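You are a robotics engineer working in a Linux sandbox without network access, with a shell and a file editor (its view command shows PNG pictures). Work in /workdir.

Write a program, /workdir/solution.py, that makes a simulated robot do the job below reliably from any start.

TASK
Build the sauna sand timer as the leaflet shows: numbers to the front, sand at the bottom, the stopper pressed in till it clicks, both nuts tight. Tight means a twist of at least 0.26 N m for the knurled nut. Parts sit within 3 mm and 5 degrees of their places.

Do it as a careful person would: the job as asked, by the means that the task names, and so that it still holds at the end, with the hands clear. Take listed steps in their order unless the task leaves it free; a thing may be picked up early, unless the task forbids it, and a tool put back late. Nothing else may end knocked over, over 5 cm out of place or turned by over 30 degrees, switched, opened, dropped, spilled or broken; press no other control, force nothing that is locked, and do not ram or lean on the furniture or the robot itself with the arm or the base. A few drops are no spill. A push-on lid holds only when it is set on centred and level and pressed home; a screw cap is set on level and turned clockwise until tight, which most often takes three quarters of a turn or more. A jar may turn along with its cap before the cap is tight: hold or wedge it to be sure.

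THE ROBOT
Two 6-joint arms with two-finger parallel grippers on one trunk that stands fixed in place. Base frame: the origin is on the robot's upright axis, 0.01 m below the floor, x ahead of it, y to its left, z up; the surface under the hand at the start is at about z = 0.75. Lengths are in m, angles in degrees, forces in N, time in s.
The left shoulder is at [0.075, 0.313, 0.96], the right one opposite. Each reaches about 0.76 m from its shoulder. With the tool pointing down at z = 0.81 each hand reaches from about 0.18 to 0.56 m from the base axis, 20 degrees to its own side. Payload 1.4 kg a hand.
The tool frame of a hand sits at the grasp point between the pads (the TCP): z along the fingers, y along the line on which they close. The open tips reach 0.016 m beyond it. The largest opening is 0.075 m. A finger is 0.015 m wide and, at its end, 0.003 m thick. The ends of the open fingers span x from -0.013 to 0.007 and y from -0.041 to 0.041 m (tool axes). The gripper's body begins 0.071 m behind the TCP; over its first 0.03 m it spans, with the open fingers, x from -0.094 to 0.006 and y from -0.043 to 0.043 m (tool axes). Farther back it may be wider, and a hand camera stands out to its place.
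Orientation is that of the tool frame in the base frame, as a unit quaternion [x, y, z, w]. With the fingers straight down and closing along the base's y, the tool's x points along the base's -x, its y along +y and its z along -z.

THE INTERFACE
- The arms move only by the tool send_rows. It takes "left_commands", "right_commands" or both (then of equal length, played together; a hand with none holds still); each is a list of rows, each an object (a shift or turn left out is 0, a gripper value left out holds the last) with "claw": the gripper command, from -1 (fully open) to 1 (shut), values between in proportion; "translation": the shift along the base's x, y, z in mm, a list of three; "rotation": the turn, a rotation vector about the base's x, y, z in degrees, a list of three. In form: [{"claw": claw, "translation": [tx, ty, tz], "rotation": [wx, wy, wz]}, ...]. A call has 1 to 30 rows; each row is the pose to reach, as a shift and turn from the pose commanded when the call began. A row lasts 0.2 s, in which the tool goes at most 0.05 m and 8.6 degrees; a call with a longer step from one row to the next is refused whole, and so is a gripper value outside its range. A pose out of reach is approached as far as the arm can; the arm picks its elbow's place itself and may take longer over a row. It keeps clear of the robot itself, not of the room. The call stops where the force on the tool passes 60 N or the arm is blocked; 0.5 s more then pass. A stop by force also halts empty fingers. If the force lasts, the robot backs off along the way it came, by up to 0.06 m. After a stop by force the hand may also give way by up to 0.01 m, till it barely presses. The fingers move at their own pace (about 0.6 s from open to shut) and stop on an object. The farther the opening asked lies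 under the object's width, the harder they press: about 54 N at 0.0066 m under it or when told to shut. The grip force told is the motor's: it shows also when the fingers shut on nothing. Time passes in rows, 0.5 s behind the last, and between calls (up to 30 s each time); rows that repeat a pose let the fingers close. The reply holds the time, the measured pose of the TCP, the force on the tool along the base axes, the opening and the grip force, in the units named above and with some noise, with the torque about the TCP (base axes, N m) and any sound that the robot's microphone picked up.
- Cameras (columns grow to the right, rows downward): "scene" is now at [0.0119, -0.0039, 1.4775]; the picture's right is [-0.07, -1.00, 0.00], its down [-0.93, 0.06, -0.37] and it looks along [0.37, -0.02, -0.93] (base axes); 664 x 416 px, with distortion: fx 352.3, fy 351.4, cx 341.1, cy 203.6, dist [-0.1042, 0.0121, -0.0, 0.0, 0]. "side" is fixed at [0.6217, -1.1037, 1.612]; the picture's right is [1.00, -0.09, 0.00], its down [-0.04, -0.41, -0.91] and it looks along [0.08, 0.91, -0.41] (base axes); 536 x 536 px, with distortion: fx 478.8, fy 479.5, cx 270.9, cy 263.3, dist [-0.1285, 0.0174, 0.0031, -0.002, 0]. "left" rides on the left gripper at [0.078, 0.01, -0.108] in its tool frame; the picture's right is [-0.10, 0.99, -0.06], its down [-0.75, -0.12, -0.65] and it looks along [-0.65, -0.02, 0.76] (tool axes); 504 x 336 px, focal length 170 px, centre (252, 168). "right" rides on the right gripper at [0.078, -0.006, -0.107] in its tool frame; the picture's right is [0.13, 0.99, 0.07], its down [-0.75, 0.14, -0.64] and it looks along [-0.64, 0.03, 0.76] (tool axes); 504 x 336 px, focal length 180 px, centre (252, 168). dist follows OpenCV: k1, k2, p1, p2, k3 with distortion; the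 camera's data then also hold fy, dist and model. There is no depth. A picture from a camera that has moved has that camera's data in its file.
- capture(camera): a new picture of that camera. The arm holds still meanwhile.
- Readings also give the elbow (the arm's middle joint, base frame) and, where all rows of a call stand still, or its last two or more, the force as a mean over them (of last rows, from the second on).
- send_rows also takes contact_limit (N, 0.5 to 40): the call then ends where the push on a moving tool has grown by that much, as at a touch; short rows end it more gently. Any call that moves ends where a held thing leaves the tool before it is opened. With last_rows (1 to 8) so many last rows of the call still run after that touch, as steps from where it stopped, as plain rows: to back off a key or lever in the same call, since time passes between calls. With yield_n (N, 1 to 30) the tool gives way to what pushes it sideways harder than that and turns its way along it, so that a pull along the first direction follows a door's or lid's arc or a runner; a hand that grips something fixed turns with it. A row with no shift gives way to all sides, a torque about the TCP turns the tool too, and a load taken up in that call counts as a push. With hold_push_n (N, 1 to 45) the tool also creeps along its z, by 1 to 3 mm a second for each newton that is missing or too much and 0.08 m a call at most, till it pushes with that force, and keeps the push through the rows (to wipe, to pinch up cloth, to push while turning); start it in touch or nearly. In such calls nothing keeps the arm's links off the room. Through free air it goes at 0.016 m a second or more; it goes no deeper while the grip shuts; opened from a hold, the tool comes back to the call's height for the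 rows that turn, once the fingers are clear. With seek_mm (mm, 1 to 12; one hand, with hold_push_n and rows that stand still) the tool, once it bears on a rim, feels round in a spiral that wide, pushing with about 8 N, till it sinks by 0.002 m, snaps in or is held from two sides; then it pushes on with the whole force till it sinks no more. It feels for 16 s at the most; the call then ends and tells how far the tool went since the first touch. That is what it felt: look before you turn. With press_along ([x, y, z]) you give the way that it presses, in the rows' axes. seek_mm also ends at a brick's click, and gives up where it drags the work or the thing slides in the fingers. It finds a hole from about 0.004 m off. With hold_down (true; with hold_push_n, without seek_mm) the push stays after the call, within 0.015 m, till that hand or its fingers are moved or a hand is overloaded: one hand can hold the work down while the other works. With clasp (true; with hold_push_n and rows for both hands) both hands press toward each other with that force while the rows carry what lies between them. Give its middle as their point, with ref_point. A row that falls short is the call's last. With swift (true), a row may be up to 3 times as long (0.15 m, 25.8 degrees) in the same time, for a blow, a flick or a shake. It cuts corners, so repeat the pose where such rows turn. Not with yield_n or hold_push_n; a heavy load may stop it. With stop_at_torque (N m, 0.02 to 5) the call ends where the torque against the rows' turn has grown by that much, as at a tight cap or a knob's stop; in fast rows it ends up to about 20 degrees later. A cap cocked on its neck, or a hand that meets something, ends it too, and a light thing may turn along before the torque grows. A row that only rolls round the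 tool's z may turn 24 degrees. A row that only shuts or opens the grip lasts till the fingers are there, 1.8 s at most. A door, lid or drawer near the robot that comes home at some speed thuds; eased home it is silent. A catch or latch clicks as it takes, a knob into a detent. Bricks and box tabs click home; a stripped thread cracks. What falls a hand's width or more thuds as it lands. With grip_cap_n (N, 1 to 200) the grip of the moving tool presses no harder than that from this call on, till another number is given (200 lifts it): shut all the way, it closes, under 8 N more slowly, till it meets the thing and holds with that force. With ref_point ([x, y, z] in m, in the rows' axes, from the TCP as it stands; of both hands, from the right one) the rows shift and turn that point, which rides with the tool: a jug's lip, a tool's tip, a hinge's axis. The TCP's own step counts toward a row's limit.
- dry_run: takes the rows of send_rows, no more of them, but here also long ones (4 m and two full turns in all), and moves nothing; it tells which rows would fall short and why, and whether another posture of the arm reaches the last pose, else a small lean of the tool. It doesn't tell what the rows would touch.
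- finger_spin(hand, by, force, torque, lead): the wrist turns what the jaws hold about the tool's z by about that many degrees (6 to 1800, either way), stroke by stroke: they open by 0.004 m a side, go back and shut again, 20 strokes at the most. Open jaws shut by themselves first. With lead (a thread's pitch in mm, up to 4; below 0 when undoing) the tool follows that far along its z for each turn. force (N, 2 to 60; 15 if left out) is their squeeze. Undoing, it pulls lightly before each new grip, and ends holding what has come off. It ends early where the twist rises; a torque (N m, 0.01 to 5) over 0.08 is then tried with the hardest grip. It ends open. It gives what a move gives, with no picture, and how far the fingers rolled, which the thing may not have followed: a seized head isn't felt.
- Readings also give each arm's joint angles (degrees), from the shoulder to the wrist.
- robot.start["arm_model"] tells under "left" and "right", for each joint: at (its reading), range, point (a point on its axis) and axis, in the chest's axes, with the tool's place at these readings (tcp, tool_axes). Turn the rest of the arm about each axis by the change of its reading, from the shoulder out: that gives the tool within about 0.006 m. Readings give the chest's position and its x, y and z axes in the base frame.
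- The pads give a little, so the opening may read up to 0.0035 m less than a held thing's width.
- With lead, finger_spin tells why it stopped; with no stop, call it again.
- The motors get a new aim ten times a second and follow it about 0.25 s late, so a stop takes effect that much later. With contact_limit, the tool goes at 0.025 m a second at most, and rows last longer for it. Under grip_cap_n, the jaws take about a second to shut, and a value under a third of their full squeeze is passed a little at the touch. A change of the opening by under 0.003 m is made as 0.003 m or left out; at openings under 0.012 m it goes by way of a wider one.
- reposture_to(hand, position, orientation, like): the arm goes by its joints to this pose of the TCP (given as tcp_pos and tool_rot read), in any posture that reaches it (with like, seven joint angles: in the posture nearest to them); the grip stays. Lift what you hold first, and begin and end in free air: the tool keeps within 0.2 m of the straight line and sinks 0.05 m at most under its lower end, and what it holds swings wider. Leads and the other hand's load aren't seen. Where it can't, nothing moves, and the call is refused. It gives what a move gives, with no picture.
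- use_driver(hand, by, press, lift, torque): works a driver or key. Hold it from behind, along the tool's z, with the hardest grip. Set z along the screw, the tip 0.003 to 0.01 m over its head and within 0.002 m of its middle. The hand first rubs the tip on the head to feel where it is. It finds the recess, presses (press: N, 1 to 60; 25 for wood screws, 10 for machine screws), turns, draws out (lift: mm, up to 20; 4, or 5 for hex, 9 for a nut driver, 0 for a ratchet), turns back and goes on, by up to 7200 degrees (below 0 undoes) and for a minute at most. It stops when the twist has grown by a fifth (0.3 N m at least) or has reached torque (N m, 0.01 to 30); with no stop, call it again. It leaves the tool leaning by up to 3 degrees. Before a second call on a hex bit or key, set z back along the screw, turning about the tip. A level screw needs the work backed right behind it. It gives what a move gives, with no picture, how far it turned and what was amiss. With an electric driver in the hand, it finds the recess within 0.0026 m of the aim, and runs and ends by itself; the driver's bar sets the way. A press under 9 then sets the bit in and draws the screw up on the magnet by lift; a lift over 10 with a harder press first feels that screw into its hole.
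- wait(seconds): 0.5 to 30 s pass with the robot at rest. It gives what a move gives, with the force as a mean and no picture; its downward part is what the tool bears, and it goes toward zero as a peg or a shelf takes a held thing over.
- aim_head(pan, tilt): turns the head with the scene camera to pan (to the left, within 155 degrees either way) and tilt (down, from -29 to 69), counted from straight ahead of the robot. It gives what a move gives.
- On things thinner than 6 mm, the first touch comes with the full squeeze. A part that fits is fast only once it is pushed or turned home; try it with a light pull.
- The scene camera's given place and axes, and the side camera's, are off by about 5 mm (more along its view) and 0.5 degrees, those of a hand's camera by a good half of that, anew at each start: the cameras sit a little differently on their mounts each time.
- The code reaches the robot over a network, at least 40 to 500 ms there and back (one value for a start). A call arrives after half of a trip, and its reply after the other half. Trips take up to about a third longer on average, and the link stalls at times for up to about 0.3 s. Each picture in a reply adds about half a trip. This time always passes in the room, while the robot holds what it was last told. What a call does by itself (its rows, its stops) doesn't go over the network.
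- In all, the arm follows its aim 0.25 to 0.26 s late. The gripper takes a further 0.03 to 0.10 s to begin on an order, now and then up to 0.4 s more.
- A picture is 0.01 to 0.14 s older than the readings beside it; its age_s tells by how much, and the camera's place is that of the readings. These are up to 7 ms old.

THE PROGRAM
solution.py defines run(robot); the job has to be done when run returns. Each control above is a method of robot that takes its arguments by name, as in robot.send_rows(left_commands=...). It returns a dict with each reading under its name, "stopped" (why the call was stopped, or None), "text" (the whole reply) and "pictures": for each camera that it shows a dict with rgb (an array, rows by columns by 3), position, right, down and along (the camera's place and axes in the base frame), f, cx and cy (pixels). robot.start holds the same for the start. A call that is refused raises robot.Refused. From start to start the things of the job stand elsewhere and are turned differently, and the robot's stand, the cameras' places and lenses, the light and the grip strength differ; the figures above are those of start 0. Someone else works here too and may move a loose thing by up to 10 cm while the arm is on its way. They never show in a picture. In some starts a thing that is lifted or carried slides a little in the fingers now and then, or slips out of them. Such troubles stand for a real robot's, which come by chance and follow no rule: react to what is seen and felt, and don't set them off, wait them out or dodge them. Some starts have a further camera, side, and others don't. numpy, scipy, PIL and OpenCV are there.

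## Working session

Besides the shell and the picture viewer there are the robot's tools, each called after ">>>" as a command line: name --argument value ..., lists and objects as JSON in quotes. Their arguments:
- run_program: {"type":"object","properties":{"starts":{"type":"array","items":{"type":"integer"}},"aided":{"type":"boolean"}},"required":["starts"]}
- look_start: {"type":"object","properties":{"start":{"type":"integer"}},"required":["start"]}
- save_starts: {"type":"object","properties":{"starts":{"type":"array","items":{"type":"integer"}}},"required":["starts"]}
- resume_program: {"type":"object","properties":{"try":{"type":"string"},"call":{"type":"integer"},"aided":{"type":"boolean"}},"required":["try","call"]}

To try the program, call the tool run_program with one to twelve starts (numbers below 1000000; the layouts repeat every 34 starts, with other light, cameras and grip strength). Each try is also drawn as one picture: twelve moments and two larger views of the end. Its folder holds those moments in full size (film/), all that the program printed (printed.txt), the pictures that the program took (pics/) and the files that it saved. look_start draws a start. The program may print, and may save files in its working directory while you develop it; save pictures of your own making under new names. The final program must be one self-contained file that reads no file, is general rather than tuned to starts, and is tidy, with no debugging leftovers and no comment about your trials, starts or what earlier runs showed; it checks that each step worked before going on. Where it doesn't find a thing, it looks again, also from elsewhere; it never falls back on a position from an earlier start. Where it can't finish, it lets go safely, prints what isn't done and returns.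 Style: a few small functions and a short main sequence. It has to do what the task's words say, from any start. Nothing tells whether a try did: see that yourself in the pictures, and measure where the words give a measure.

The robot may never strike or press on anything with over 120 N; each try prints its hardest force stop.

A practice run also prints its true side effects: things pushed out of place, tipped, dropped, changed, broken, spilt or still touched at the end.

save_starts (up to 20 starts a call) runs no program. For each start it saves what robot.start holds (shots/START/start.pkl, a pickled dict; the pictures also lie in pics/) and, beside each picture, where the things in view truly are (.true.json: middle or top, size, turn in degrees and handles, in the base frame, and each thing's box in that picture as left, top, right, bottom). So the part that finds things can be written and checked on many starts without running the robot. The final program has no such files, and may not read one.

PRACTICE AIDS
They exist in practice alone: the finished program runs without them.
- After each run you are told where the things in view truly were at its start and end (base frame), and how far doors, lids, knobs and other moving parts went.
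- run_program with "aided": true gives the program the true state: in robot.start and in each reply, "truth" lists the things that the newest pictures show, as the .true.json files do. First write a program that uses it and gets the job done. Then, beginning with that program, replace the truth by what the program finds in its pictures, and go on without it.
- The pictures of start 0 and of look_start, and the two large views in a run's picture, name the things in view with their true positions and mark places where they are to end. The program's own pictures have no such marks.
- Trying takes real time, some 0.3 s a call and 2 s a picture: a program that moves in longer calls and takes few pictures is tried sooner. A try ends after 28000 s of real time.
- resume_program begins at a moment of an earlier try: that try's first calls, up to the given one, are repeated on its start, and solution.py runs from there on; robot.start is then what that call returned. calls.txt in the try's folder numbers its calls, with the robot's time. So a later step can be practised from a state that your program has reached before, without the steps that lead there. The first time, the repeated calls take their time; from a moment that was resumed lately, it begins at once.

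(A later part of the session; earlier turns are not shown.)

```bash
cd /workdir && ls && wc -l src/*.py && cat src/00_head.py src/10_arm.py src/20_shape.py src/30_kit.py
```

```text
dev
old
pics
runs
shots
solution.py
src
start0
summ.py
summ2.py
   93 src/00_head.py
   50 src/10_arm.py
  112 src/20_shape.py
   94 src/30_kit.py
   86 src/40_picture.py
  282 src/50_model.py
  152 src/55_find.py
   70 src/60_room.py
  207 src/65_rig.py
   54 src/70_survey.py
  210 src/75_plan.py
  289 src/80_steps.py
   87 src/85_finish.py
 1786 total
"""Builds the sauna sand timer: scale, glass, spindles, crossbar, stopper, washers, nuts.

The arms' readings are some degrees off, so the program keeps a model of the kit and of
these errors, and fits it to the edges in every picture. Each part is looked at before it
is taken, in the hand above its place, and again after it is let go.
"""
import contextlib
import copy
import itertools
from collections import namedtuple
from functools import cached_property
from operator import itemgetter

import cv2
import numpy as np
from scipy.spatial import ConvexHull, KDTree
from scipy.spatial.transform import Rotation

MM = 1e-3
DEG = np.pi / 180
UP = np.array([0.0, 0.0, 1.0])
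HANDS = ("left", "right")
SIDE = {"left": 1, "right": -1}
OTHER = {"left": "right", "right": "left"}
score_of = itemgetter(0)


class Trouble(Exception):
    """A step did not work out."""


Missing = Trouble


# ---------------------------------------------------------------- poses

def unit(v):
    return v / np.maximum(np.linalg.norm(v, axis=-1, keepdims=True), 1e-12)


def pose(at=(0, 0, 0), axes=None):
    T = np.eye(4)
    T[:3, 3] = at
    if axes is not None:
        T[:3, :3] = axes
    return T


def turn(axis, angle):
    """The pose that turns about the x (0), y (1) or z (2) axis."""
    T = np.eye(4)
    i, j = (axis + 1) % 3, (axis + 2) % 3
    T[i, i] = T[j, j] = np.cos(angle)
    T[j, i] = np.sin(angle)
    T[i, j] = -T[j, i]
    return T


def inverse(T):
    return pose(-T[:3, :3].T @ T[:3, 3], T[:3, :3].T)


def carry(T, points):
    return np.asarray(points) @ T[:3, :3].T + T[:3, 3]


def lifted(T, height):
    return pose(UP * height) @ T


def from_step(step):
    return pose(step[:3], Rotation.from_rotvec(step[3:]).as_matrix())


def turn_between(A, B):
    """The rotation vector, in the outer frame, that takes A's axes to B's."""
    return Rotation.from_matrix(B[:3, :3] @ A[:3, :3].T).as_rotvec()


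def between(A, B, share):
    axes = Rotation.from_rotvec(turn_between(A, B) * share).as_matrix() @ A[:3, :3]
    return pose(A[:3, 3] + share * (B[:3, 3] - A[:3, 3]), axes)


def heading(T):
    return np.arctan2(T[1, 0], T[0, 0])


def tool_pose(at, yaw, pitch):
    """A tool that points along the yaw and `pitch` below level, its fingers side by side."""
    return pose(at) @ turn(2, yaw) @ turn(1, np.pi / 2 + pitch)


# ---------------------------------------------------------------- the arms' geometry

JOINT_LOW = np.array([-148, -88, 2, -88, 2, -118]) * DEG
JOINT_HIGH = np.array([173, 118, 175, 88, 178, 118]) * DEG
SHOULDER_OUT, UPPER_ARM, FOREARM, ELBOW_RISE, WRIST = 0.02, 0.264, 0.245, 0.06, 0.074
WRIST_TO_TCP = np.array([0.044, 0.0, 0.1663])
FULL_OPENING = 0.075


def arm_root(hand):
    return np.array([0.06, 0.3 * SIDE[hand], 0.96])


def arm_frames(hand, q):
    """The tool's pose, and each joint's point and axis."""
    s = SIDE[hand]
    links = ((arm_root(hand), 2, -s, 0), ((SHOULDER_OUT, 0, 0), 1, 1, 0),
             ((0, 0, UPPER_ARM), 1, 1, np.pi / 2), ((FOREARM, 0, ELBOW_RISE), 1, 1, 0),
             ((WRIST, 0, 0), 2, s, np.pi / 2), ((0, 0, 0), 0, -s, 0))
    T, points, axes = np.eye(4), [], []
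    for angle, (offset, axis, sign, zero) in zip(q, links):
        T = T @ pose(offset) @ turn(axis, sign * (angle - zero))
        points.append(T[:3, 3])
        axes.append(sign * T[:3, axis])
    return T @ turn(1, np.pi / 2) @ pose(WRIST_TO_TCP), np.array(points), np.array(axes)


def corner_angle(a, b, opposite):
    return np.arccos(max(-1, min(1, (a * a + b * b - opposite * opposite) / (2 * a * b))))


def joint_angles(hand, T):
    """The joint angles for a tool pose, and how much of the arm's length is left over."""
    s, z = SIDE[hand], T[:3, 2]
    wrist = carry(T, -WRIST_TO_TCP) - arm_root(hand)
    swing = np.arctan2(wrist[1], wrist[0])
    ahead, beside = turn(2, swing)[:3, :2].T
    pitch = np.arctan2(-z[2], z @ ahead)
    lean = np.arcsin(np.clip(z @ beside, -1, 1))
    out = wrist @ ahead - SHOULDER_OUT - WRIST * np.cos(pitch)
    rise = wrist[2] + WRIST * np.sin(pitch)
    a, b, d = UPPER_ARM, np.hypot(FOREARM, ELBOW_RISE), np.hypot(out, rise)
    shoulder = np.arctan2(out, rise) - corner_angle(a, d, b)
    elbow = np.pi - corner_angle(a, b, d) + np.arctan2(ELBOW_RISE, FOREARM)
    y = (turn(2, swing) @ turn(1, pitch) @ turn(2, lean))[:3, :3].T @ T[:3, 1]
    q = [-s * swing, shoulder, elbow, pitch - shoulder - elbow + np.pi / 2,
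         np.pi / 2 + s * lean, -s * np.arctan2(y[2], y[1])]
    return np.array(q), a + b - d


# ---------------------------------------------------------------- shapes

class Shape:
    """A rigid thing as points on its edges and as convex solids. Sizes are given in mm."""

    def __init__(self, spacing=2.0):
        self.spacing = spacing
        self.points, self.runs, self.faces = np.zeros((0, 3)), np.zeros((0, 3)), np.zeros((0, 2, 3))
        self.sharp = np.zeros(0, bool)
        self.solids = []

    def edges(self, starts, ends, faces, sharp=True, spacing=None):
        starts, ends = np.asarray(starts, float), np.asarray(ends, float)
        lengths = np.linalg.norm(ends - starts, axis=1)
        counts = np.maximum(1, np.round(lengths / (spacing or self.spacing))).astype(int)
        edge = np.repeat(np.arange(len(starts)), counts)
        runs = (ends - starts)[edge] / counts[edge, None]
        steps = np.concatenate([np.arange(n) + 0.5 for n in counts])
        self.points = np.vstack([self.points, (starts[edge] + runs * steps[:, None]) * MM])
        self.runs = np.vstack([self.runs, runs * MM])
        self.faces = np.vstack([self.faces, np.broadcast_to(faces, (len(starts), 2, 3))[edge]])
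        self.sharp = np.append(self.sharp, np.full(len(edge), sharp))
        return self

    def solid(self, corners):
        hull = ConvexHull(np.asarray(corners) * MM)
        self.solids.append((hull.points[hull.vertices], np.unique(hull.equations.round(6), axis=0)))
        return self

    def hull(self, corners, sharp=True, spacing=None):
        hull = ConvexHull(corners)
        ends, faces = [], []
        for i, neighbours in enumerate(hull.neighbors):
            for corner, j in enumerate(neighbours):
                pair = hull.equations[[i, j], :3]
                if i < j and pair[0] @ pair[1] < 0.99999:
                    ends.append(hull.points[np.delete(hull.simplices[i], corner)])
                    faces.append(pair)
        ends = np.array(ends)
        return self.edges(ends[:, 0], ends[:, 1], faces, sharp, spacing).solid(corners)

    def box(self, length, width, low, high, at=(0, 0), spacing=None):
        return self.hull(np.vstack([oblong(length, width, z, at) for z in (low, high)]), True, spacing)

    def outline(self, corners, spacing=None):
        """The rim of a hole or patch on a face that looks up."""
        return self.edges(corners, np.roll(corners, -1, 0), [UP, UP], True, spacing)

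    def turned(self, profile, at=(0, 0), sides=32, opaque=True):
        """A body of revolution from (radius, height) pairs, foot first."""
        rings = [circle(r, z, at, sides) for r, z in profile]
        outward = unit(circle(1, 0, sides=sides) + np.roll(circle(1, 0, sides=sides), -1, 0))
        slopes = unit(np.diff([(0, profile[0][1]), *profile, (0, profile[-1][1])], axis=0))
        normals = [outward * dz - UP * dr for dr, dz in slopes]
        for i, ring in enumerate(rings):
            self.edges(ring, np.roll(ring, -1, 0), np.stack(normals[i:i + 2], 1),
                       slopes[i] @ slopes[i + 1] < 0.5)
        for low, high, normal in zip(rings, rings[1:], normals[1:]):
            if high[0, 2] > low[0, 2]:
                self.edges(low, high, np.stack([np.roll(normal, 1, 0), normal], 1), False)
                if opaque:
                    self.solid(np.vstack([low[::2], high[::2]]))
        return self

    def gaps(self, points):
        """How far the points lie outside the solids at least."""
        return np.min([beyond(planes, points) for _, planes in self.solids], 0)

    @cached_property
    def corners(self):
        return np.vstack([corners for corners, _ in self.solids])

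    @cached_property
    def bounds(self):
        """The planes of the box round the whole thing."""
        points = np.vstack([self.points, self.corners])
        return np.column_stack([np.vstack([np.eye(3), -np.eye(3)]), np.append(-points.max(0), points.min(0))])

    @cached_property
    def middle(self):
        return (self.points.min(0) + self.points.max(0)) / 2

    @cached_property
    def filling(self):
        """Points inside the solids."""
        step = 2.5 * self.spacing * MM
        lines = [np.linspace(low, high, int((high - low) / step) + 2)[1:-1]
                 for low, high in zip(self.corners.min(0), self.corners.max(0))]
        grid = np.stack(np.meshgrid(*lines), -1).reshape(-1, 3)
        return grid[self.gaps(grid) < -1.5 * MM]

    @cached_property
    def cloud(self):
        """Points that stand for the whole thing where room is checked."""
        points = np.vstack([self.corners, self.points, self.filling])
        return points[np.unique((points / (2 * self.spacing * MM)).round(), axis=0, return_index=True)[1]]


def beyond(planes, points):
    return (planes[:, :3] @ points.T + planes[:, 3:]).max(0)


def circle(radius, z, at=(0, 0), sides=32):
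    a = np.arange(sides) * 2 * np.pi / sides
    return np.column_stack([at[0] + radius * np.cos(a), at[1] + radius * np.sin(a), np.full(sides, z)])


def oblong(length, width, z, at=(0, 0)):
    return np.array([(at[0] + i * length / 2, at[1] + j * width / 2, z)
                     for i, j in ((-1, -1), (1, -1), (1, 1), (-1, 1))])


# ---------------------------------------------------------------- the kit and the hands
# Sizes in mm for a kit of size 1. Each thing's frame sits in the middle of its foot;
# on the board and the base, x runs to the robot's right and y away from it.

RODS = ((-56, -3), (56, -3))
SEAT, SLOT = (0, -3), (0, 20.2)
BASE_TOP, ROD_TOP = 20, 146.4
JIG, GLASS_HOLDER, SCALE_HOLDER = (0, 33.5), (-190, 90.5), (-300, 90.5)
SPINDLE_PEGS, WASHER_PEGS, RAILS = ((-290, -50), (-190, -50)), ((240, 0), (310, 0)), ((210, 97), (280, 97))


def mirrored(half):
    """A whole profile from its lower half."""
    return half + [(r, 2 * half[-1][1] - z) for r, z in half[-2::-1]]


def board_shape():
    board = Shape(3).outline(oblong(711.4, 311.4, 0))
    for side in (1, -1):
        board.box(12, 46, 0, 8.7, (side * 81.7, JIG[1]))
        for row in (1, -1):
            board.box(40, 12, 0, 8.7, (side * 55, JIG[1] + row * 37.7))
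    for spindle_peg, washer_peg, rail in zip(SPINDLE_PEGS, WASHER_PEGS, RAILS):
        board.turned([(3.6, 0), (3.6, 30)], spindle_peg, 16).turned([(7, 0), (7, 8)], washer_peg, 16)
        board.box(10, 60, 0, 8, rail)
    return board.box(50, 50, 0, 15.9, GLASS_HOLDER).box(70, 30, 0, 15.8, SCALE_HOLDER)


def base_shape():
    base = Shape(1.5).box(150, 62, 0, BASE_TOP)
    for rod in RODS:
        base.turned([(3.95, BASE_TOP), (3.95, ROD_TOP - 2.6), (3.1, ROD_TOP)], rod, 24)
    return base.outline(circle(13.55, BASE_TOP, SEAT)).outline(oblong(50.9, 6, BASE_TOP, SLOT))


def crossbar_shape():
    crossbar = Shape(1.5).box(150, 44, 0, 14).outline(circle(13.9, 14)).outline(circle(19.2, 14))
    crossbar.solids.clear()
    for side in (1, -1):
        crossbar.outline(circle(4.6, 14, (side * 56, 0)))
        for length, width, at in ((62, 44, (side * 44, 0)), (28, 8, (0, side * 18))):
            crossbar.solid(np.vstack([oblong(length, width, z, at) for z in (0, 14)]))
    return crossbar


def finger_shape(side):
    finger, mirror = Shape(), np.array([1, side, 1])
    for line in ([(7.3, 0, 14), (7.3, 1.7, 12.6), (7.1, 6.3, -12.2), (7.9, 12.5, -29.2), (7.8, 20.6, -48.2)],
                 [(10.3, 20, -54.2), (12.6, 18.8, -60.2)],
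                 [(-4.6, 0, 15.8), (-18.6, 0, -0.2), (-31.6, 0, -21.2), (-39.9, 0, -34.2)]):
        finger.edges(line[:-1] * mirror, line[1:] * mirror, [(1, 0, 0), (1, 0, 0)])
    finger.solid([(7.3, 0, 14), (7.3, 2, 13), (-4.6, 0, 15.8), (-4.6, 2, 15.8), (-18.6, 0, 0),
                  (7.3, 0, -13), (7.3, 6.5, -13), (-27, 0, -13), (-27, 6.5, -13)] * mirror)
    return finger.solid([(7.3, 0, -11), (7.3, 6, -11), (-25, 0, -11), (-25, 6, -11), (8, 21, -50),
                         (11, 0, -71), (11, 20, -71), (-75, 0, -71), (-75, 24, -71)] * mirror)


def palm_shape():
    palm = Shape(4).box(102, 96, -101, -71, (-44, 0))
    return palm.hull(np.vstack([circle(34, z, (-44, 0), 8) for z in (-100, -200)]))


def camera_shape():
    return Shape(3).box(32, 46, -135, -100, (88, 0)).box(100, 30, -145, -115, (40, 0))


def leaflet_shape():
    """The room in which the leaflet may stand behind the board."""
    return Shape(8).hull([(x, y, z) for x in (-300, 300) for y, z in ((195, 0), (265, 255), (300, 255), (300, 0))])


SPINDLE = Shape(1.5).turned(mirrored([(10.5, 0), (10.5, 11.8), (8.15, 16.2), (10.44, 21), (8.66, 27.3),
                                      (10.41, 40), (10.5, 50)])).outline(circle(4.4, 100))
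WASHER = Shape(1.2).turned([(12, 0), (12, 4.3)]).outline(circle(4.4, 4.3))
NUT = Shape(1.2).turned([(13, 0), (13, 13), (11.4, 15.4), (5.5, 18)])
KIT = {
    "mat": Shape(3).outline(oblong(711.4, 311.4, 0)),
    "board": board_shape(),
    "base": base_shape(),
    "scale": Shape(1.5).box(50, 5, 0, 106),
    "glass": Shape(1.5).turned([(12.3, 1.5), (12.3, 36.3)])
                       .turned(mirrored([(13, 0), (13, 40.2), (6.7, 52), (2.9, 58)]), opaque=False),
    "spindle 1": SPINDLE, "spindle 2": SPINDLE,
    "crossbar": crossbar_shape(),
    "stopper": Shape(1.5).turned([(12.6, 0), (13.3, 7), (17, 7), (17, 19.8), (13.8, 23)]),
    "washer 1": WASHER, "washer 2": WASHER,
    "nut 1": NUT, "nut 2": NUT,
}
FINGER = {side: finger_shape(side) for side in (1, -1)}
FINGERS = {f"{hand} finger {side}": (hand, side) for hand in HANDS for side in (1, -1)}
PALM, CAMERA, LEAFLET = palm_shape(), camera_shape(), leaflet_shape()
SHAPES = {**KIT, **{name: FINGER[side] for name, (_, side) in FINGERS.items()}, "left": PALM, "right": PALM}
```

```bash
cd /workdir && cat src/40_picture.py src/50_model.py
```

```text
# ---------------------------------------------------------------- pictures

def sample(image, uv):
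    """The image's values at any array of pixel positions."""
    flat = uv.reshape(-1, 2).astype(np.float32)
    grid = np.resize(flat, (len(flat) // 1024 + 1, 1024, 2))
    values = cv2.remap(image, grid, None, cv2.INTER_LINEAR, borderMode=cv2.BORDER_REPLICATE)
    return values.reshape(-1, *image.shape[2:])[:len(flat)].reshape(uv.shape[:-1] + image.shape[2:])


class Picture:
    """One picture with its lens, and its edges."""

    def __init__(self, camera, shot):
        self.camera = camera
        self.rgb = shot["rgb"].astype(np.float32)
        self.size = np.array(self.rgb.shape[1::-1])
        axes = Rotation.from_matrix(np.column_stack([shot["right"], shot["down"], shot["along"]]))
        self.told_pose = pose(shot["position"], axes.as_matrix())
        self.focal = np.array([shot["f"], shot.get("fy", shot["f"])])
        self.centre = np.array([shot["cx"], shot["cy"]]) - 0.5
        self.distortion = shot.get("dist")
        self.smooth = cv2.GaussianBlur(self.rgb, (0, 0), 0.6)
        self.grains = {0: self.edge_directions()}
        red, green, blue = np.log(self.smooth + 8).transpose(2, 0, 1)
        self.tint = np.dstack([red - green, blue - green, green])

    def edge_directions(self):
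        """Per pixel, the doubled angle of the edge as a vector that is 1 long at a clear edge."""
        light = cv2.GaussianBlur(self.rgb.mean(2), (0, 0), 2)[..., None] + 40
        gx, gy = (cv2.Scharr(self.smooth, -1, *d) / 32 / light for d in ((1, 0), (0, 1)))
        xx, yy, xy = (gx * gx).sum(2), (gy * gy).sum(2), (gx * gy).sum(2)
        grain = np.dstack([xx - yy, 2 * xy]) / (xx + yy + 0.05 ** 2)[..., None]
        grain[[0, -1]] = grain[:, [0, -1]] = 0
        return grain

    def project(self, points):
        """Pixels of points that are given in the camera's frame."""
        flat = points[..., :2] / np.maximum(points[..., 2:], 1e-3)
        if self.distortion is not None:
            k1, k2, p1, p2, k3 = self.distortion
            x, y = flat[..., :1], flat[..., 1:]
            r = x * x + y * y
            flat = (flat * (1 + k1 * r + k2 * r ** 2 + k3 * r ** 3 + 2 * p1 * y + 2 * p2 * x)
                    + r * [p2, p1])
        return flat * self.focal + self.centre

    def rays(self, uv):
        flat = (np.asarray(uv, float).reshape(-1, 2) - self.centre) / self.focal
        if self.distortion is not None:
            flat = cv2.undistortPoints(flat[:, None], np.eye(3), np.array(self.distortion, float))[:, 0]
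        return np.column_stack([flat, np.ones(len(flat))])

    def shows(self, uv, margin=3):
        return ((uv > margin) & (uv < self.size - 1 - margin)).all(-1)

    def match(self, uv, normals, blur=0):
        """How well the picture's edges at these pixels run across the normals, from -1 to 1."""
        if blur not in self.grains:
            self.grains[blur] = cv2.GaussianBlur(self.grains[0], (0, 0), blur)
        found = sample(self.grains[blur], uv)
        x, y = normals[..., 0], normals[..., 1]
        return found[..., 0] * (x * x - y * y) + found[..., 1] * 2 * x * y

    def mat_edge(self, uv, normals, blur):
        """How much cooler the colour is on the mat's side of these pixels than on the table's."""
        warmth = cv2.GaussianBlur(self.tint[..., 0].clip(-0.15, 0.25), (0, 0), blur)
        return 3 * (sample(warmth, uv - normals * blur) - sample(warmth, uv + normals * blur))

    def edges_across(self, uv, normals, reach, count=4):
        """The clearest edges along each normal: their offsets in pixels, and their strengths."""
        steps = np.arange(-reach - 1, reach + 1.1, 0.5)
        lines = uv[:, None] + steps[:, None] * normals[:, None]
        along = (normals[:, ::-1] * [1, -1])[:, None]
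        colours = sum(sample(self.smooth, lines + shift * along) for shift in (-0.8, 0, 0.8)) / 3
        slope = np.linalg.norm(colours[:, 2:] - colours[:, :-2], axis=2)
        before, peak, after = slope[:, :-2], slope[:, 1:-1], slope[:, 2:]
        offsets = steps[2:-2] + 0.25 * (after - before) / np.maximum(2 * peak - before - after, 1e-6)
        contrast = peak / (colours[:, 2:-2].mean(2) + 40)
        strengths = (np.clip(self.match(lines[:, 2:-2], normals[:, None]), 0, 1) ** 2
                     * contrast / (contrast + 0.1) * ((peak > before) & (peak >= after)))
        best = np.argsort(-strengths, axis=1)[:, :count]
        return (np.clip(np.take_along_axis(offsets, best, 1), -2 * reach, 2 * reach),
                np.take_along_axis(strengths, best, 1))


# ---------------------------------------------------------------- the model of the scene

JOINT_ZERO_DOUBT = np.array([0.4, 0.3, 0.4, 1.6, 1.6, 2.5]) * DEG
JOINT_PLAY = np.array([0.15, 0.1, 0.12, 0.18, 0.18, 0.18]) * DEG
BACKLASH = np.array([0.15, 0, 0, 0, 0.05, 0.05]) * DEG
PLAY_MEMORY = 1.5 * DEG
EDGE_NOISE = 0.6

Outline = namedtuple("Outline", "picture name points uv normals outward")


def doubt(across, up, tilt, yaw):
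    """The standard deviations of a pose, from mm and degrees."""
    return np.array([across * MM, across * MM, up * MM, tilt * DEG, tilt * DEG, yaw * DEG])


def adjoint(T):
    """Takes a small shift and turn in a frame's own axes to the same motion in the outer frame."""
    A = np.zeros((6, 6))
    A[:3, :3] = A[3:, 3:] = T[:3, :3]
    A[:3, 3:] = np.cross(T[:3, 3], T[:3, :3].T).T
    return A


def blocked(eye, points, planes):
    """Which of the lines of sight from the eye to the points pass through a convex solid."""
    start = planes[:, :3] @ eye + planes[:, 3] + 0.5 * MM
    change = (points - eye) @ planes[:, :3].T
    crossing = -start / np.where(np.abs(change) < 1e-12, 1e-12, change)
    enter = np.where(change < 0, crossing, 0).max(1)
    leave = np.where(change < 0, 1, crossing).min(1)
    return np.maximum(enter, 0) < np.minimum(leave, 1)


class Model:
    """Where all things are, and how far the readings are off, with their joint covariance.

    Every thing has a pose in the frame of its parent: the board, the base, or a hand.
    """

    def __init__(self):
        self.slots, self.values, self.parents = {}, {}, {}
        self.spread = np.zeros((0, 0))
        self.joints, self.backlash, self.opening, self.mat_tint = {}, {}, {}, {}
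        self.put("size", np.array([0.96]), [0.04])
        self.put("scene", np.eye(4), doubt(5, 5, 0.5, 0.5) * [1, 1, 1.5, 1, 1, 1])
        for hand in HANDS:
            self.put(hand + " root", pose(arm_root(hand)) @ turn(1, -0.9 * DEG), doubt(6, 3, 0.5, 0.2))
            self.put(hand + " zeros", np.zeros(6), JOINT_ZERO_DOUBT)
            self.put(hand, np.eye(4), doubt(1, 1, 0.3, 0.3), hand + " wrist")
            self.put(hand + " play", np.zeros(6), JOINT_PLAY)

    @property
    def size(self):
        return self.values["size"][0]

    def put(self, name, value, doubts, parent=None):
        """Sets an estimate afresh."""
        if name not in self.slots:
            self.slots[name] = slice(len(self.spread), len(self.spread) + len(doubts))
            self.spread = np.pad(self.spread, (0, len(doubts)))
        slot = self.slots[name]
        self.spread[slot] = self.spread[:, slot] = 0
        self.values[name], self.parents[name] = value, parent
        self.loosen(name, doubts)

    def loosen(self, name, doubts):
        slot = self.slots[name]
        self.spread[slot, slot] += np.diag(np.square(doubts))

    def unsettle(self, name, doubts):
        """Allows for a part having shifted along its parent's axes; if it is held, about the fingers' ends."""
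        T = self.values[name]
        change = adjoint(inverse(T) @ (PINCH if self.parents[name] in HANDS else pose(T[:3, 3]))) * doubts
        self.spread[self.slots[name], self.slots[name]] += change @ change.T

    def turn_round(self, name):
        """Swaps a thing's front and back."""
        signs = np.ones(len(self.spread))
        signs[self.slots[name]] = (-1, -1, 1, -1, -1, 1)
        self.values[name], self.spread = self.values[name] @ turn(2, np.pi), self.spread * np.outer(signs, signs)

    def read(self, hand, told, opening):
        """Takes in a hand's readings. The farther its joints went, the less is known of their play."""
        joints = joint_angles(hand, told)[0]
        moved = joints - self.joints.get(hand, joints)
        self.backlash[hand] = (self.backlash.get(hand, 0) - moved).clip(-BACKLASH, BACKLASH)
        kept = np.exp(-np.abs(moved) / PLAY_MEMORY)
        slot = self.slots[hand + " play"]
        self.values[hand + " play"] = self.values[hand + " play"] * kept
        self.spread[slot] *= kept[:, None]
        self.spread[:, slot] *= kept
        self.loosen(hand + " play", JOINT_PLAY * np.sqrt(1 - kept ** 2))
        self.joints[hand], self.opening[hand] = joints, opening

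    def joint_errors(self, hand):
        return self.values[hand + " zeros"] + self.values[hand + " play"] + self.backlash[hand]

    def root_error(self, hand):
        return self.values[hand + " root"] @ pose(-arm_root(hand))

    def joints_for(self, hand, T):
        """The joint readings at which the hand truly has this pose, and the arm's length left over."""
        joints, spare = joint_angles(hand, inverse(self.root_error(hand)) @ T @ inverse(self.values[hand]))
        return joints - self.joint_errors(hand), spare

    def hand_at(self, hand, joints):
        """The hand's true pose at these joint readings."""
        T = arm_frames(hand, joints + self.joint_errors(hand))[0]
        return self.root_error(hand) @ T @ self.values[hand]

    def frame(self, name):
        """A thing's pose in the robot's frame, and how each estimate would move it."""
        motion = np.zeros((6, len(self.spread)))
        if name is None:
            return np.eye(4), motion
        if name.endswith(" wrist"):
            hand = name.split()[0]
            root, motion = self.root_error(hand), self.frame(hand + " root")[1]
            T, points, axes = arm_frames(hand, self.joints[hand] + self.joint_errors(hand))
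            screws = adjoint(root) @ np.vstack([np.cross(points, axes).T, axes.T])
            motion[:, self.slots[hand + " zeros"]] = motion[:, self.slots[hand + " play"]] = screws
            return root @ T, motion
        if name == "mat":
            return self.frame("board")
        if name in FINGERS:
            hand, side = FINGERS[name]
            T, motion = self.frame(hand)
            return T @ pose((0, side * self.opening[hand] / 2, 0)), motion
        T, motion = self.frame(self.parents[name])
        T = T @ self.values[name]
        motion[:, self.slots[name]] = adjoint(T)
        return T, motion

    def where(self, name, seen_from=None):
        return inverse(self.frame(seen_from)[0]) @ self.frame(name)[0]

    def hang(self, name, parent):
        """Lets a thing ride with another parent from where it is now."""
        (T, motion), (frame, frame_motion) = self.frame(name), self.frame(parent)
        change = np.eye(len(self.spread))
        change[self.slots[name]] = adjoint(inverse(T)) @ (motion - frame_motion)
        self.spread = change @ self.spread @ change.T
        self.values[name], self.parents[name] = inverse(frame) @ T, parent

    def camera_frame(self, picture):
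        if picture.camera in HANDS:
            return self.frame(picture.camera + " lens")
        T = picture.told_pose @ self.values["scene"]
        motion = np.zeros((6, len(self.spread)))
        motion[:, self.slots["scene"]] = adjoint(T)
        return T, motion

    def scale_of(self, name):
        return self.size if name in KIT else 1.0

    def things(self):
        return [name for name in SHAPES if name in self.values or name in FINGERS]

    def hidden(self, eye, points, ignore=()):
        """Which points cannot be seen from the eye."""
        hidden = np.zeros(len(points), bool)
        for name in set(self.things()) - set(ignore):
            T, scale = inverse(self.where(name)), self.scale_of(name)
            local_eye, local = carry(T, eye) / scale, carry(T, points) / scale
            near = np.flatnonzero(blocked(local_eye, local, SHAPES[name].bounds))
            for _, planes in SHAPES[name].solids if len(near) else ():
                hidden[near] |= blocked(local_eye, local[near], planes)
        return hidden

    def outline(self, picture, name, T, most=400):
        """The edges that a thing shows when it stands at T in the camera's frame."""
        shape, scale = SHAPES[name], self.scale_of(name)
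        points = shape.points * scale
        facing = np.einsum("nij,nj->ni", shape.faces, inverse(T)[:3, 3] - points) > 0
        rim = facing[:, 0] != facing[:, 1]
        index = np.flatnonzero(rim | shape.sharp & facing[:, 0])
        seen = carry(T, points[index])
        uv = picture.project(seen)
        runs = (picture.project(carry(T, points[index] + shape.runs[index] * scale / 100)) - uv) * 100
        lengths = np.linalg.norm(runs, axis=1) * (picture.shows(uv) & (seen[:, 2] > 0.02))
        spacing = max(2.0, lengths.sum() / most)
        chosen = np.diff(np.cumsum(lengths) // spacing, prepend=0) > 0
        index, uv, normals = index[chosen], uv[chosen], unit(runs[chosen])[:, ::-1] * [1, -1]
        past = picture.project(carry(T, points[index] + shape.faces[index].sum(1) * 0.1 * MM)) - uv
        outward = np.sign((past * normals).sum(1)) * rim[index]
        return Outline(picture, name, shape.points[index], uv, normals, outward)

    def outlines(self, pictures, names):
        """The visible edges of these things as they are thought to stand."""
        poses, visible = [self.where(name) for name in names], []
        for picture in pictures:
            camera = self.camera_frame(picture)[0]
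            found = [self.outline(picture, name, inverse(camera) @ T) for name, T in zip(names, poses)]
            points = [carry(T, o.points * self.scale_of(o.name)) for o, T in zip(found, poses)]
            hidden = self.hidden(camera[:3, 3], np.vstack(points))
            hidden = np.split(hidden, np.cumsum([len(p) for p in points])[:-1])
            visible += [Outline(*o[:2], *(part[~h] for part in o[2:]))
                        for o, h in zip(found, hidden) if (~h).sum() > 5]
        return visible

    def pixels(self, outline, directions):
        """Where an outline's points show now, and how each estimate moves them along the directions."""
        picture = outline.picture
        (camera, camera_motion), (T, motion) = self.camera_frame(picture), self.frame(outline.name)
        points = carry(T, outline.points * self.scale_of(outline.name))
        seen = carry(inverse(camera), points)
        uv = picture.project(seen)
        slopes = np.column_stack([((picture.project(seen + axis * 1e-6) - uv) * directions).sum(1) * 1e6
                                  for axis in camera[:3, :3]])
        rows = np.hstack([slopes, np.cross(points, slopes)]) @ (motion - camera_motion)
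        if outline.name in KIT:
            rows[:, self.slots["size"]] = (slopes @ T[:3, :3] * outline.points).sum(1, keepdims=True)
        return uv, rows

    def shift(self, values, step):
        """Sets the estimates to these values, changed by the step."""
        self.values = {name: value + step[self.slots[name]] if value.ndim == 1
                       else value @ from_step(step[self.slots[name]]) for name, value in values.items()}

    def evidence(self, outline, edges, blur):
        """The normal equations that pull an outline onto the picture's edges near it."""
        offsets, strengths = edges
        uv, rows = self.pixels(outline, outline.normals)
        misses = offsets - ((uv - outline.uv) * outline.normals).sum(1, keepdims=True)
        pulls = strengths * np.exp(-0.5 * (misses / blur) ** 2)
        miss = (pulls * misses).sum(1) / (pulls.sum(1) + 1e-9)
        weights = pulls.sum(1) / (pulls.sum(1) + 0.15) / max(blur / 2, EDGE_NOISE) ** 2
        # Blur and light shift and swell a whole outline a little, which says nothing of its place.
        loose = np.column_stack([outline.normals * 0.15, outline.outward * 0.3])
        both = np.column_stack([rows, miss])
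        cross = (loose.T * weights) @ both
        sums = (both.T * weights) @ both - cross.T @ np.linalg.solve(
            np.eye(3) + (loose.T * weights) @ loose, cross)
        return sums[:-1, :-1], sums[:-1, -1]

    def fit(self, pictures, names, blurs=(2.0, 1.4, 1.0, 0.8, 0.7), step=None):
        """Brings the estimates in line with the edges that these things show in the pictures."""
        before, count = dict(self.values), len(self.spread)
        step = np.zeros(count) if step is None else step
        self.shift(before, step)
        outlines = self.outlines(pictures, names)
        if not outlines:
            return
        edges = [o.picture.edges_across(o.uv, o.normals, 2.5 * blurs[0] + 1) for o in outlines]
        for blur in np.repeat(blurs, 2):
            parts = [self.evidence(o, e, blur) for o, e in zip(outlines, edges)]
            stiffness, pull = sum(p[0] for p in parts), sum(p[1] for p in parts)
            spread = np.linalg.solve(np.eye(count) + self.spread @ stiffness, self.spread)
            step = spread @ (pull + stiffness @ step)
            self.shift(before, step)
        self.spread = (spread + spread.T) / 2

    def search(self, pictures, names, judge=Picture.match, blurs=(2.5, 1.5, 1.0, 0.7)):
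        """Tries many likely changes of the estimates, and gives the one that suits the pictures best."""
        outlines = self.outlines(pictures, names)
        if not outlines:
            return np.zeros(len(self.spread))
        every = sum(len(o.uv) for o in outlines) // 250 + 1
        uv, normals, slopes, sources = (np.concatenate(parts)[::every] for parts in zip(*(
            (o.uv, o.normals, np.stack([self.pixels(o, way[None])[1] for way in np.eye(2)], 1),
             np.full(len(o.uv), pictures.index(o.picture))) for o in outlines)))
        sizes, ways = np.linalg.eigh(self.spread)
        root = ways * np.sqrt(sizes.clip(0))
        shifts, gains, mixes = np.linalg.svd(slopes.reshape(-1, len(root)) @ root, full_matrices=False)
        best, dice = np.zeros((1, 6)), np.random.default_rng(0)
        for scatter, blur, count in zip((1, 0.4, 0.15, 0.06), blurs, (2000, 600, 400, 300)):
            tries = best[dice.integers(len(best), size=count)] + dice.normal(size=(count, 6)) * scatter
            tries = np.vstack([best, tries])
            moved = uv + (tries @ (shifts * gains)[:, :6].T).reshape(len(tries), -1, 2)
            scores = sum(judge(pictures[i], moved[:, sources == i], normals[sources == i], blur).sum(1)
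                         for i in set(sources)) / len(uv)
            best = tries[np.argsort(0.002 * (tries ** 2).sum(1) - scores)[:15]]
        return root @ mixes[:6].T @ best[0]

    def copy(self):
        return copy.deepcopy(self)

    def adopt(self, other):
        vars(self).update(vars(other))
```

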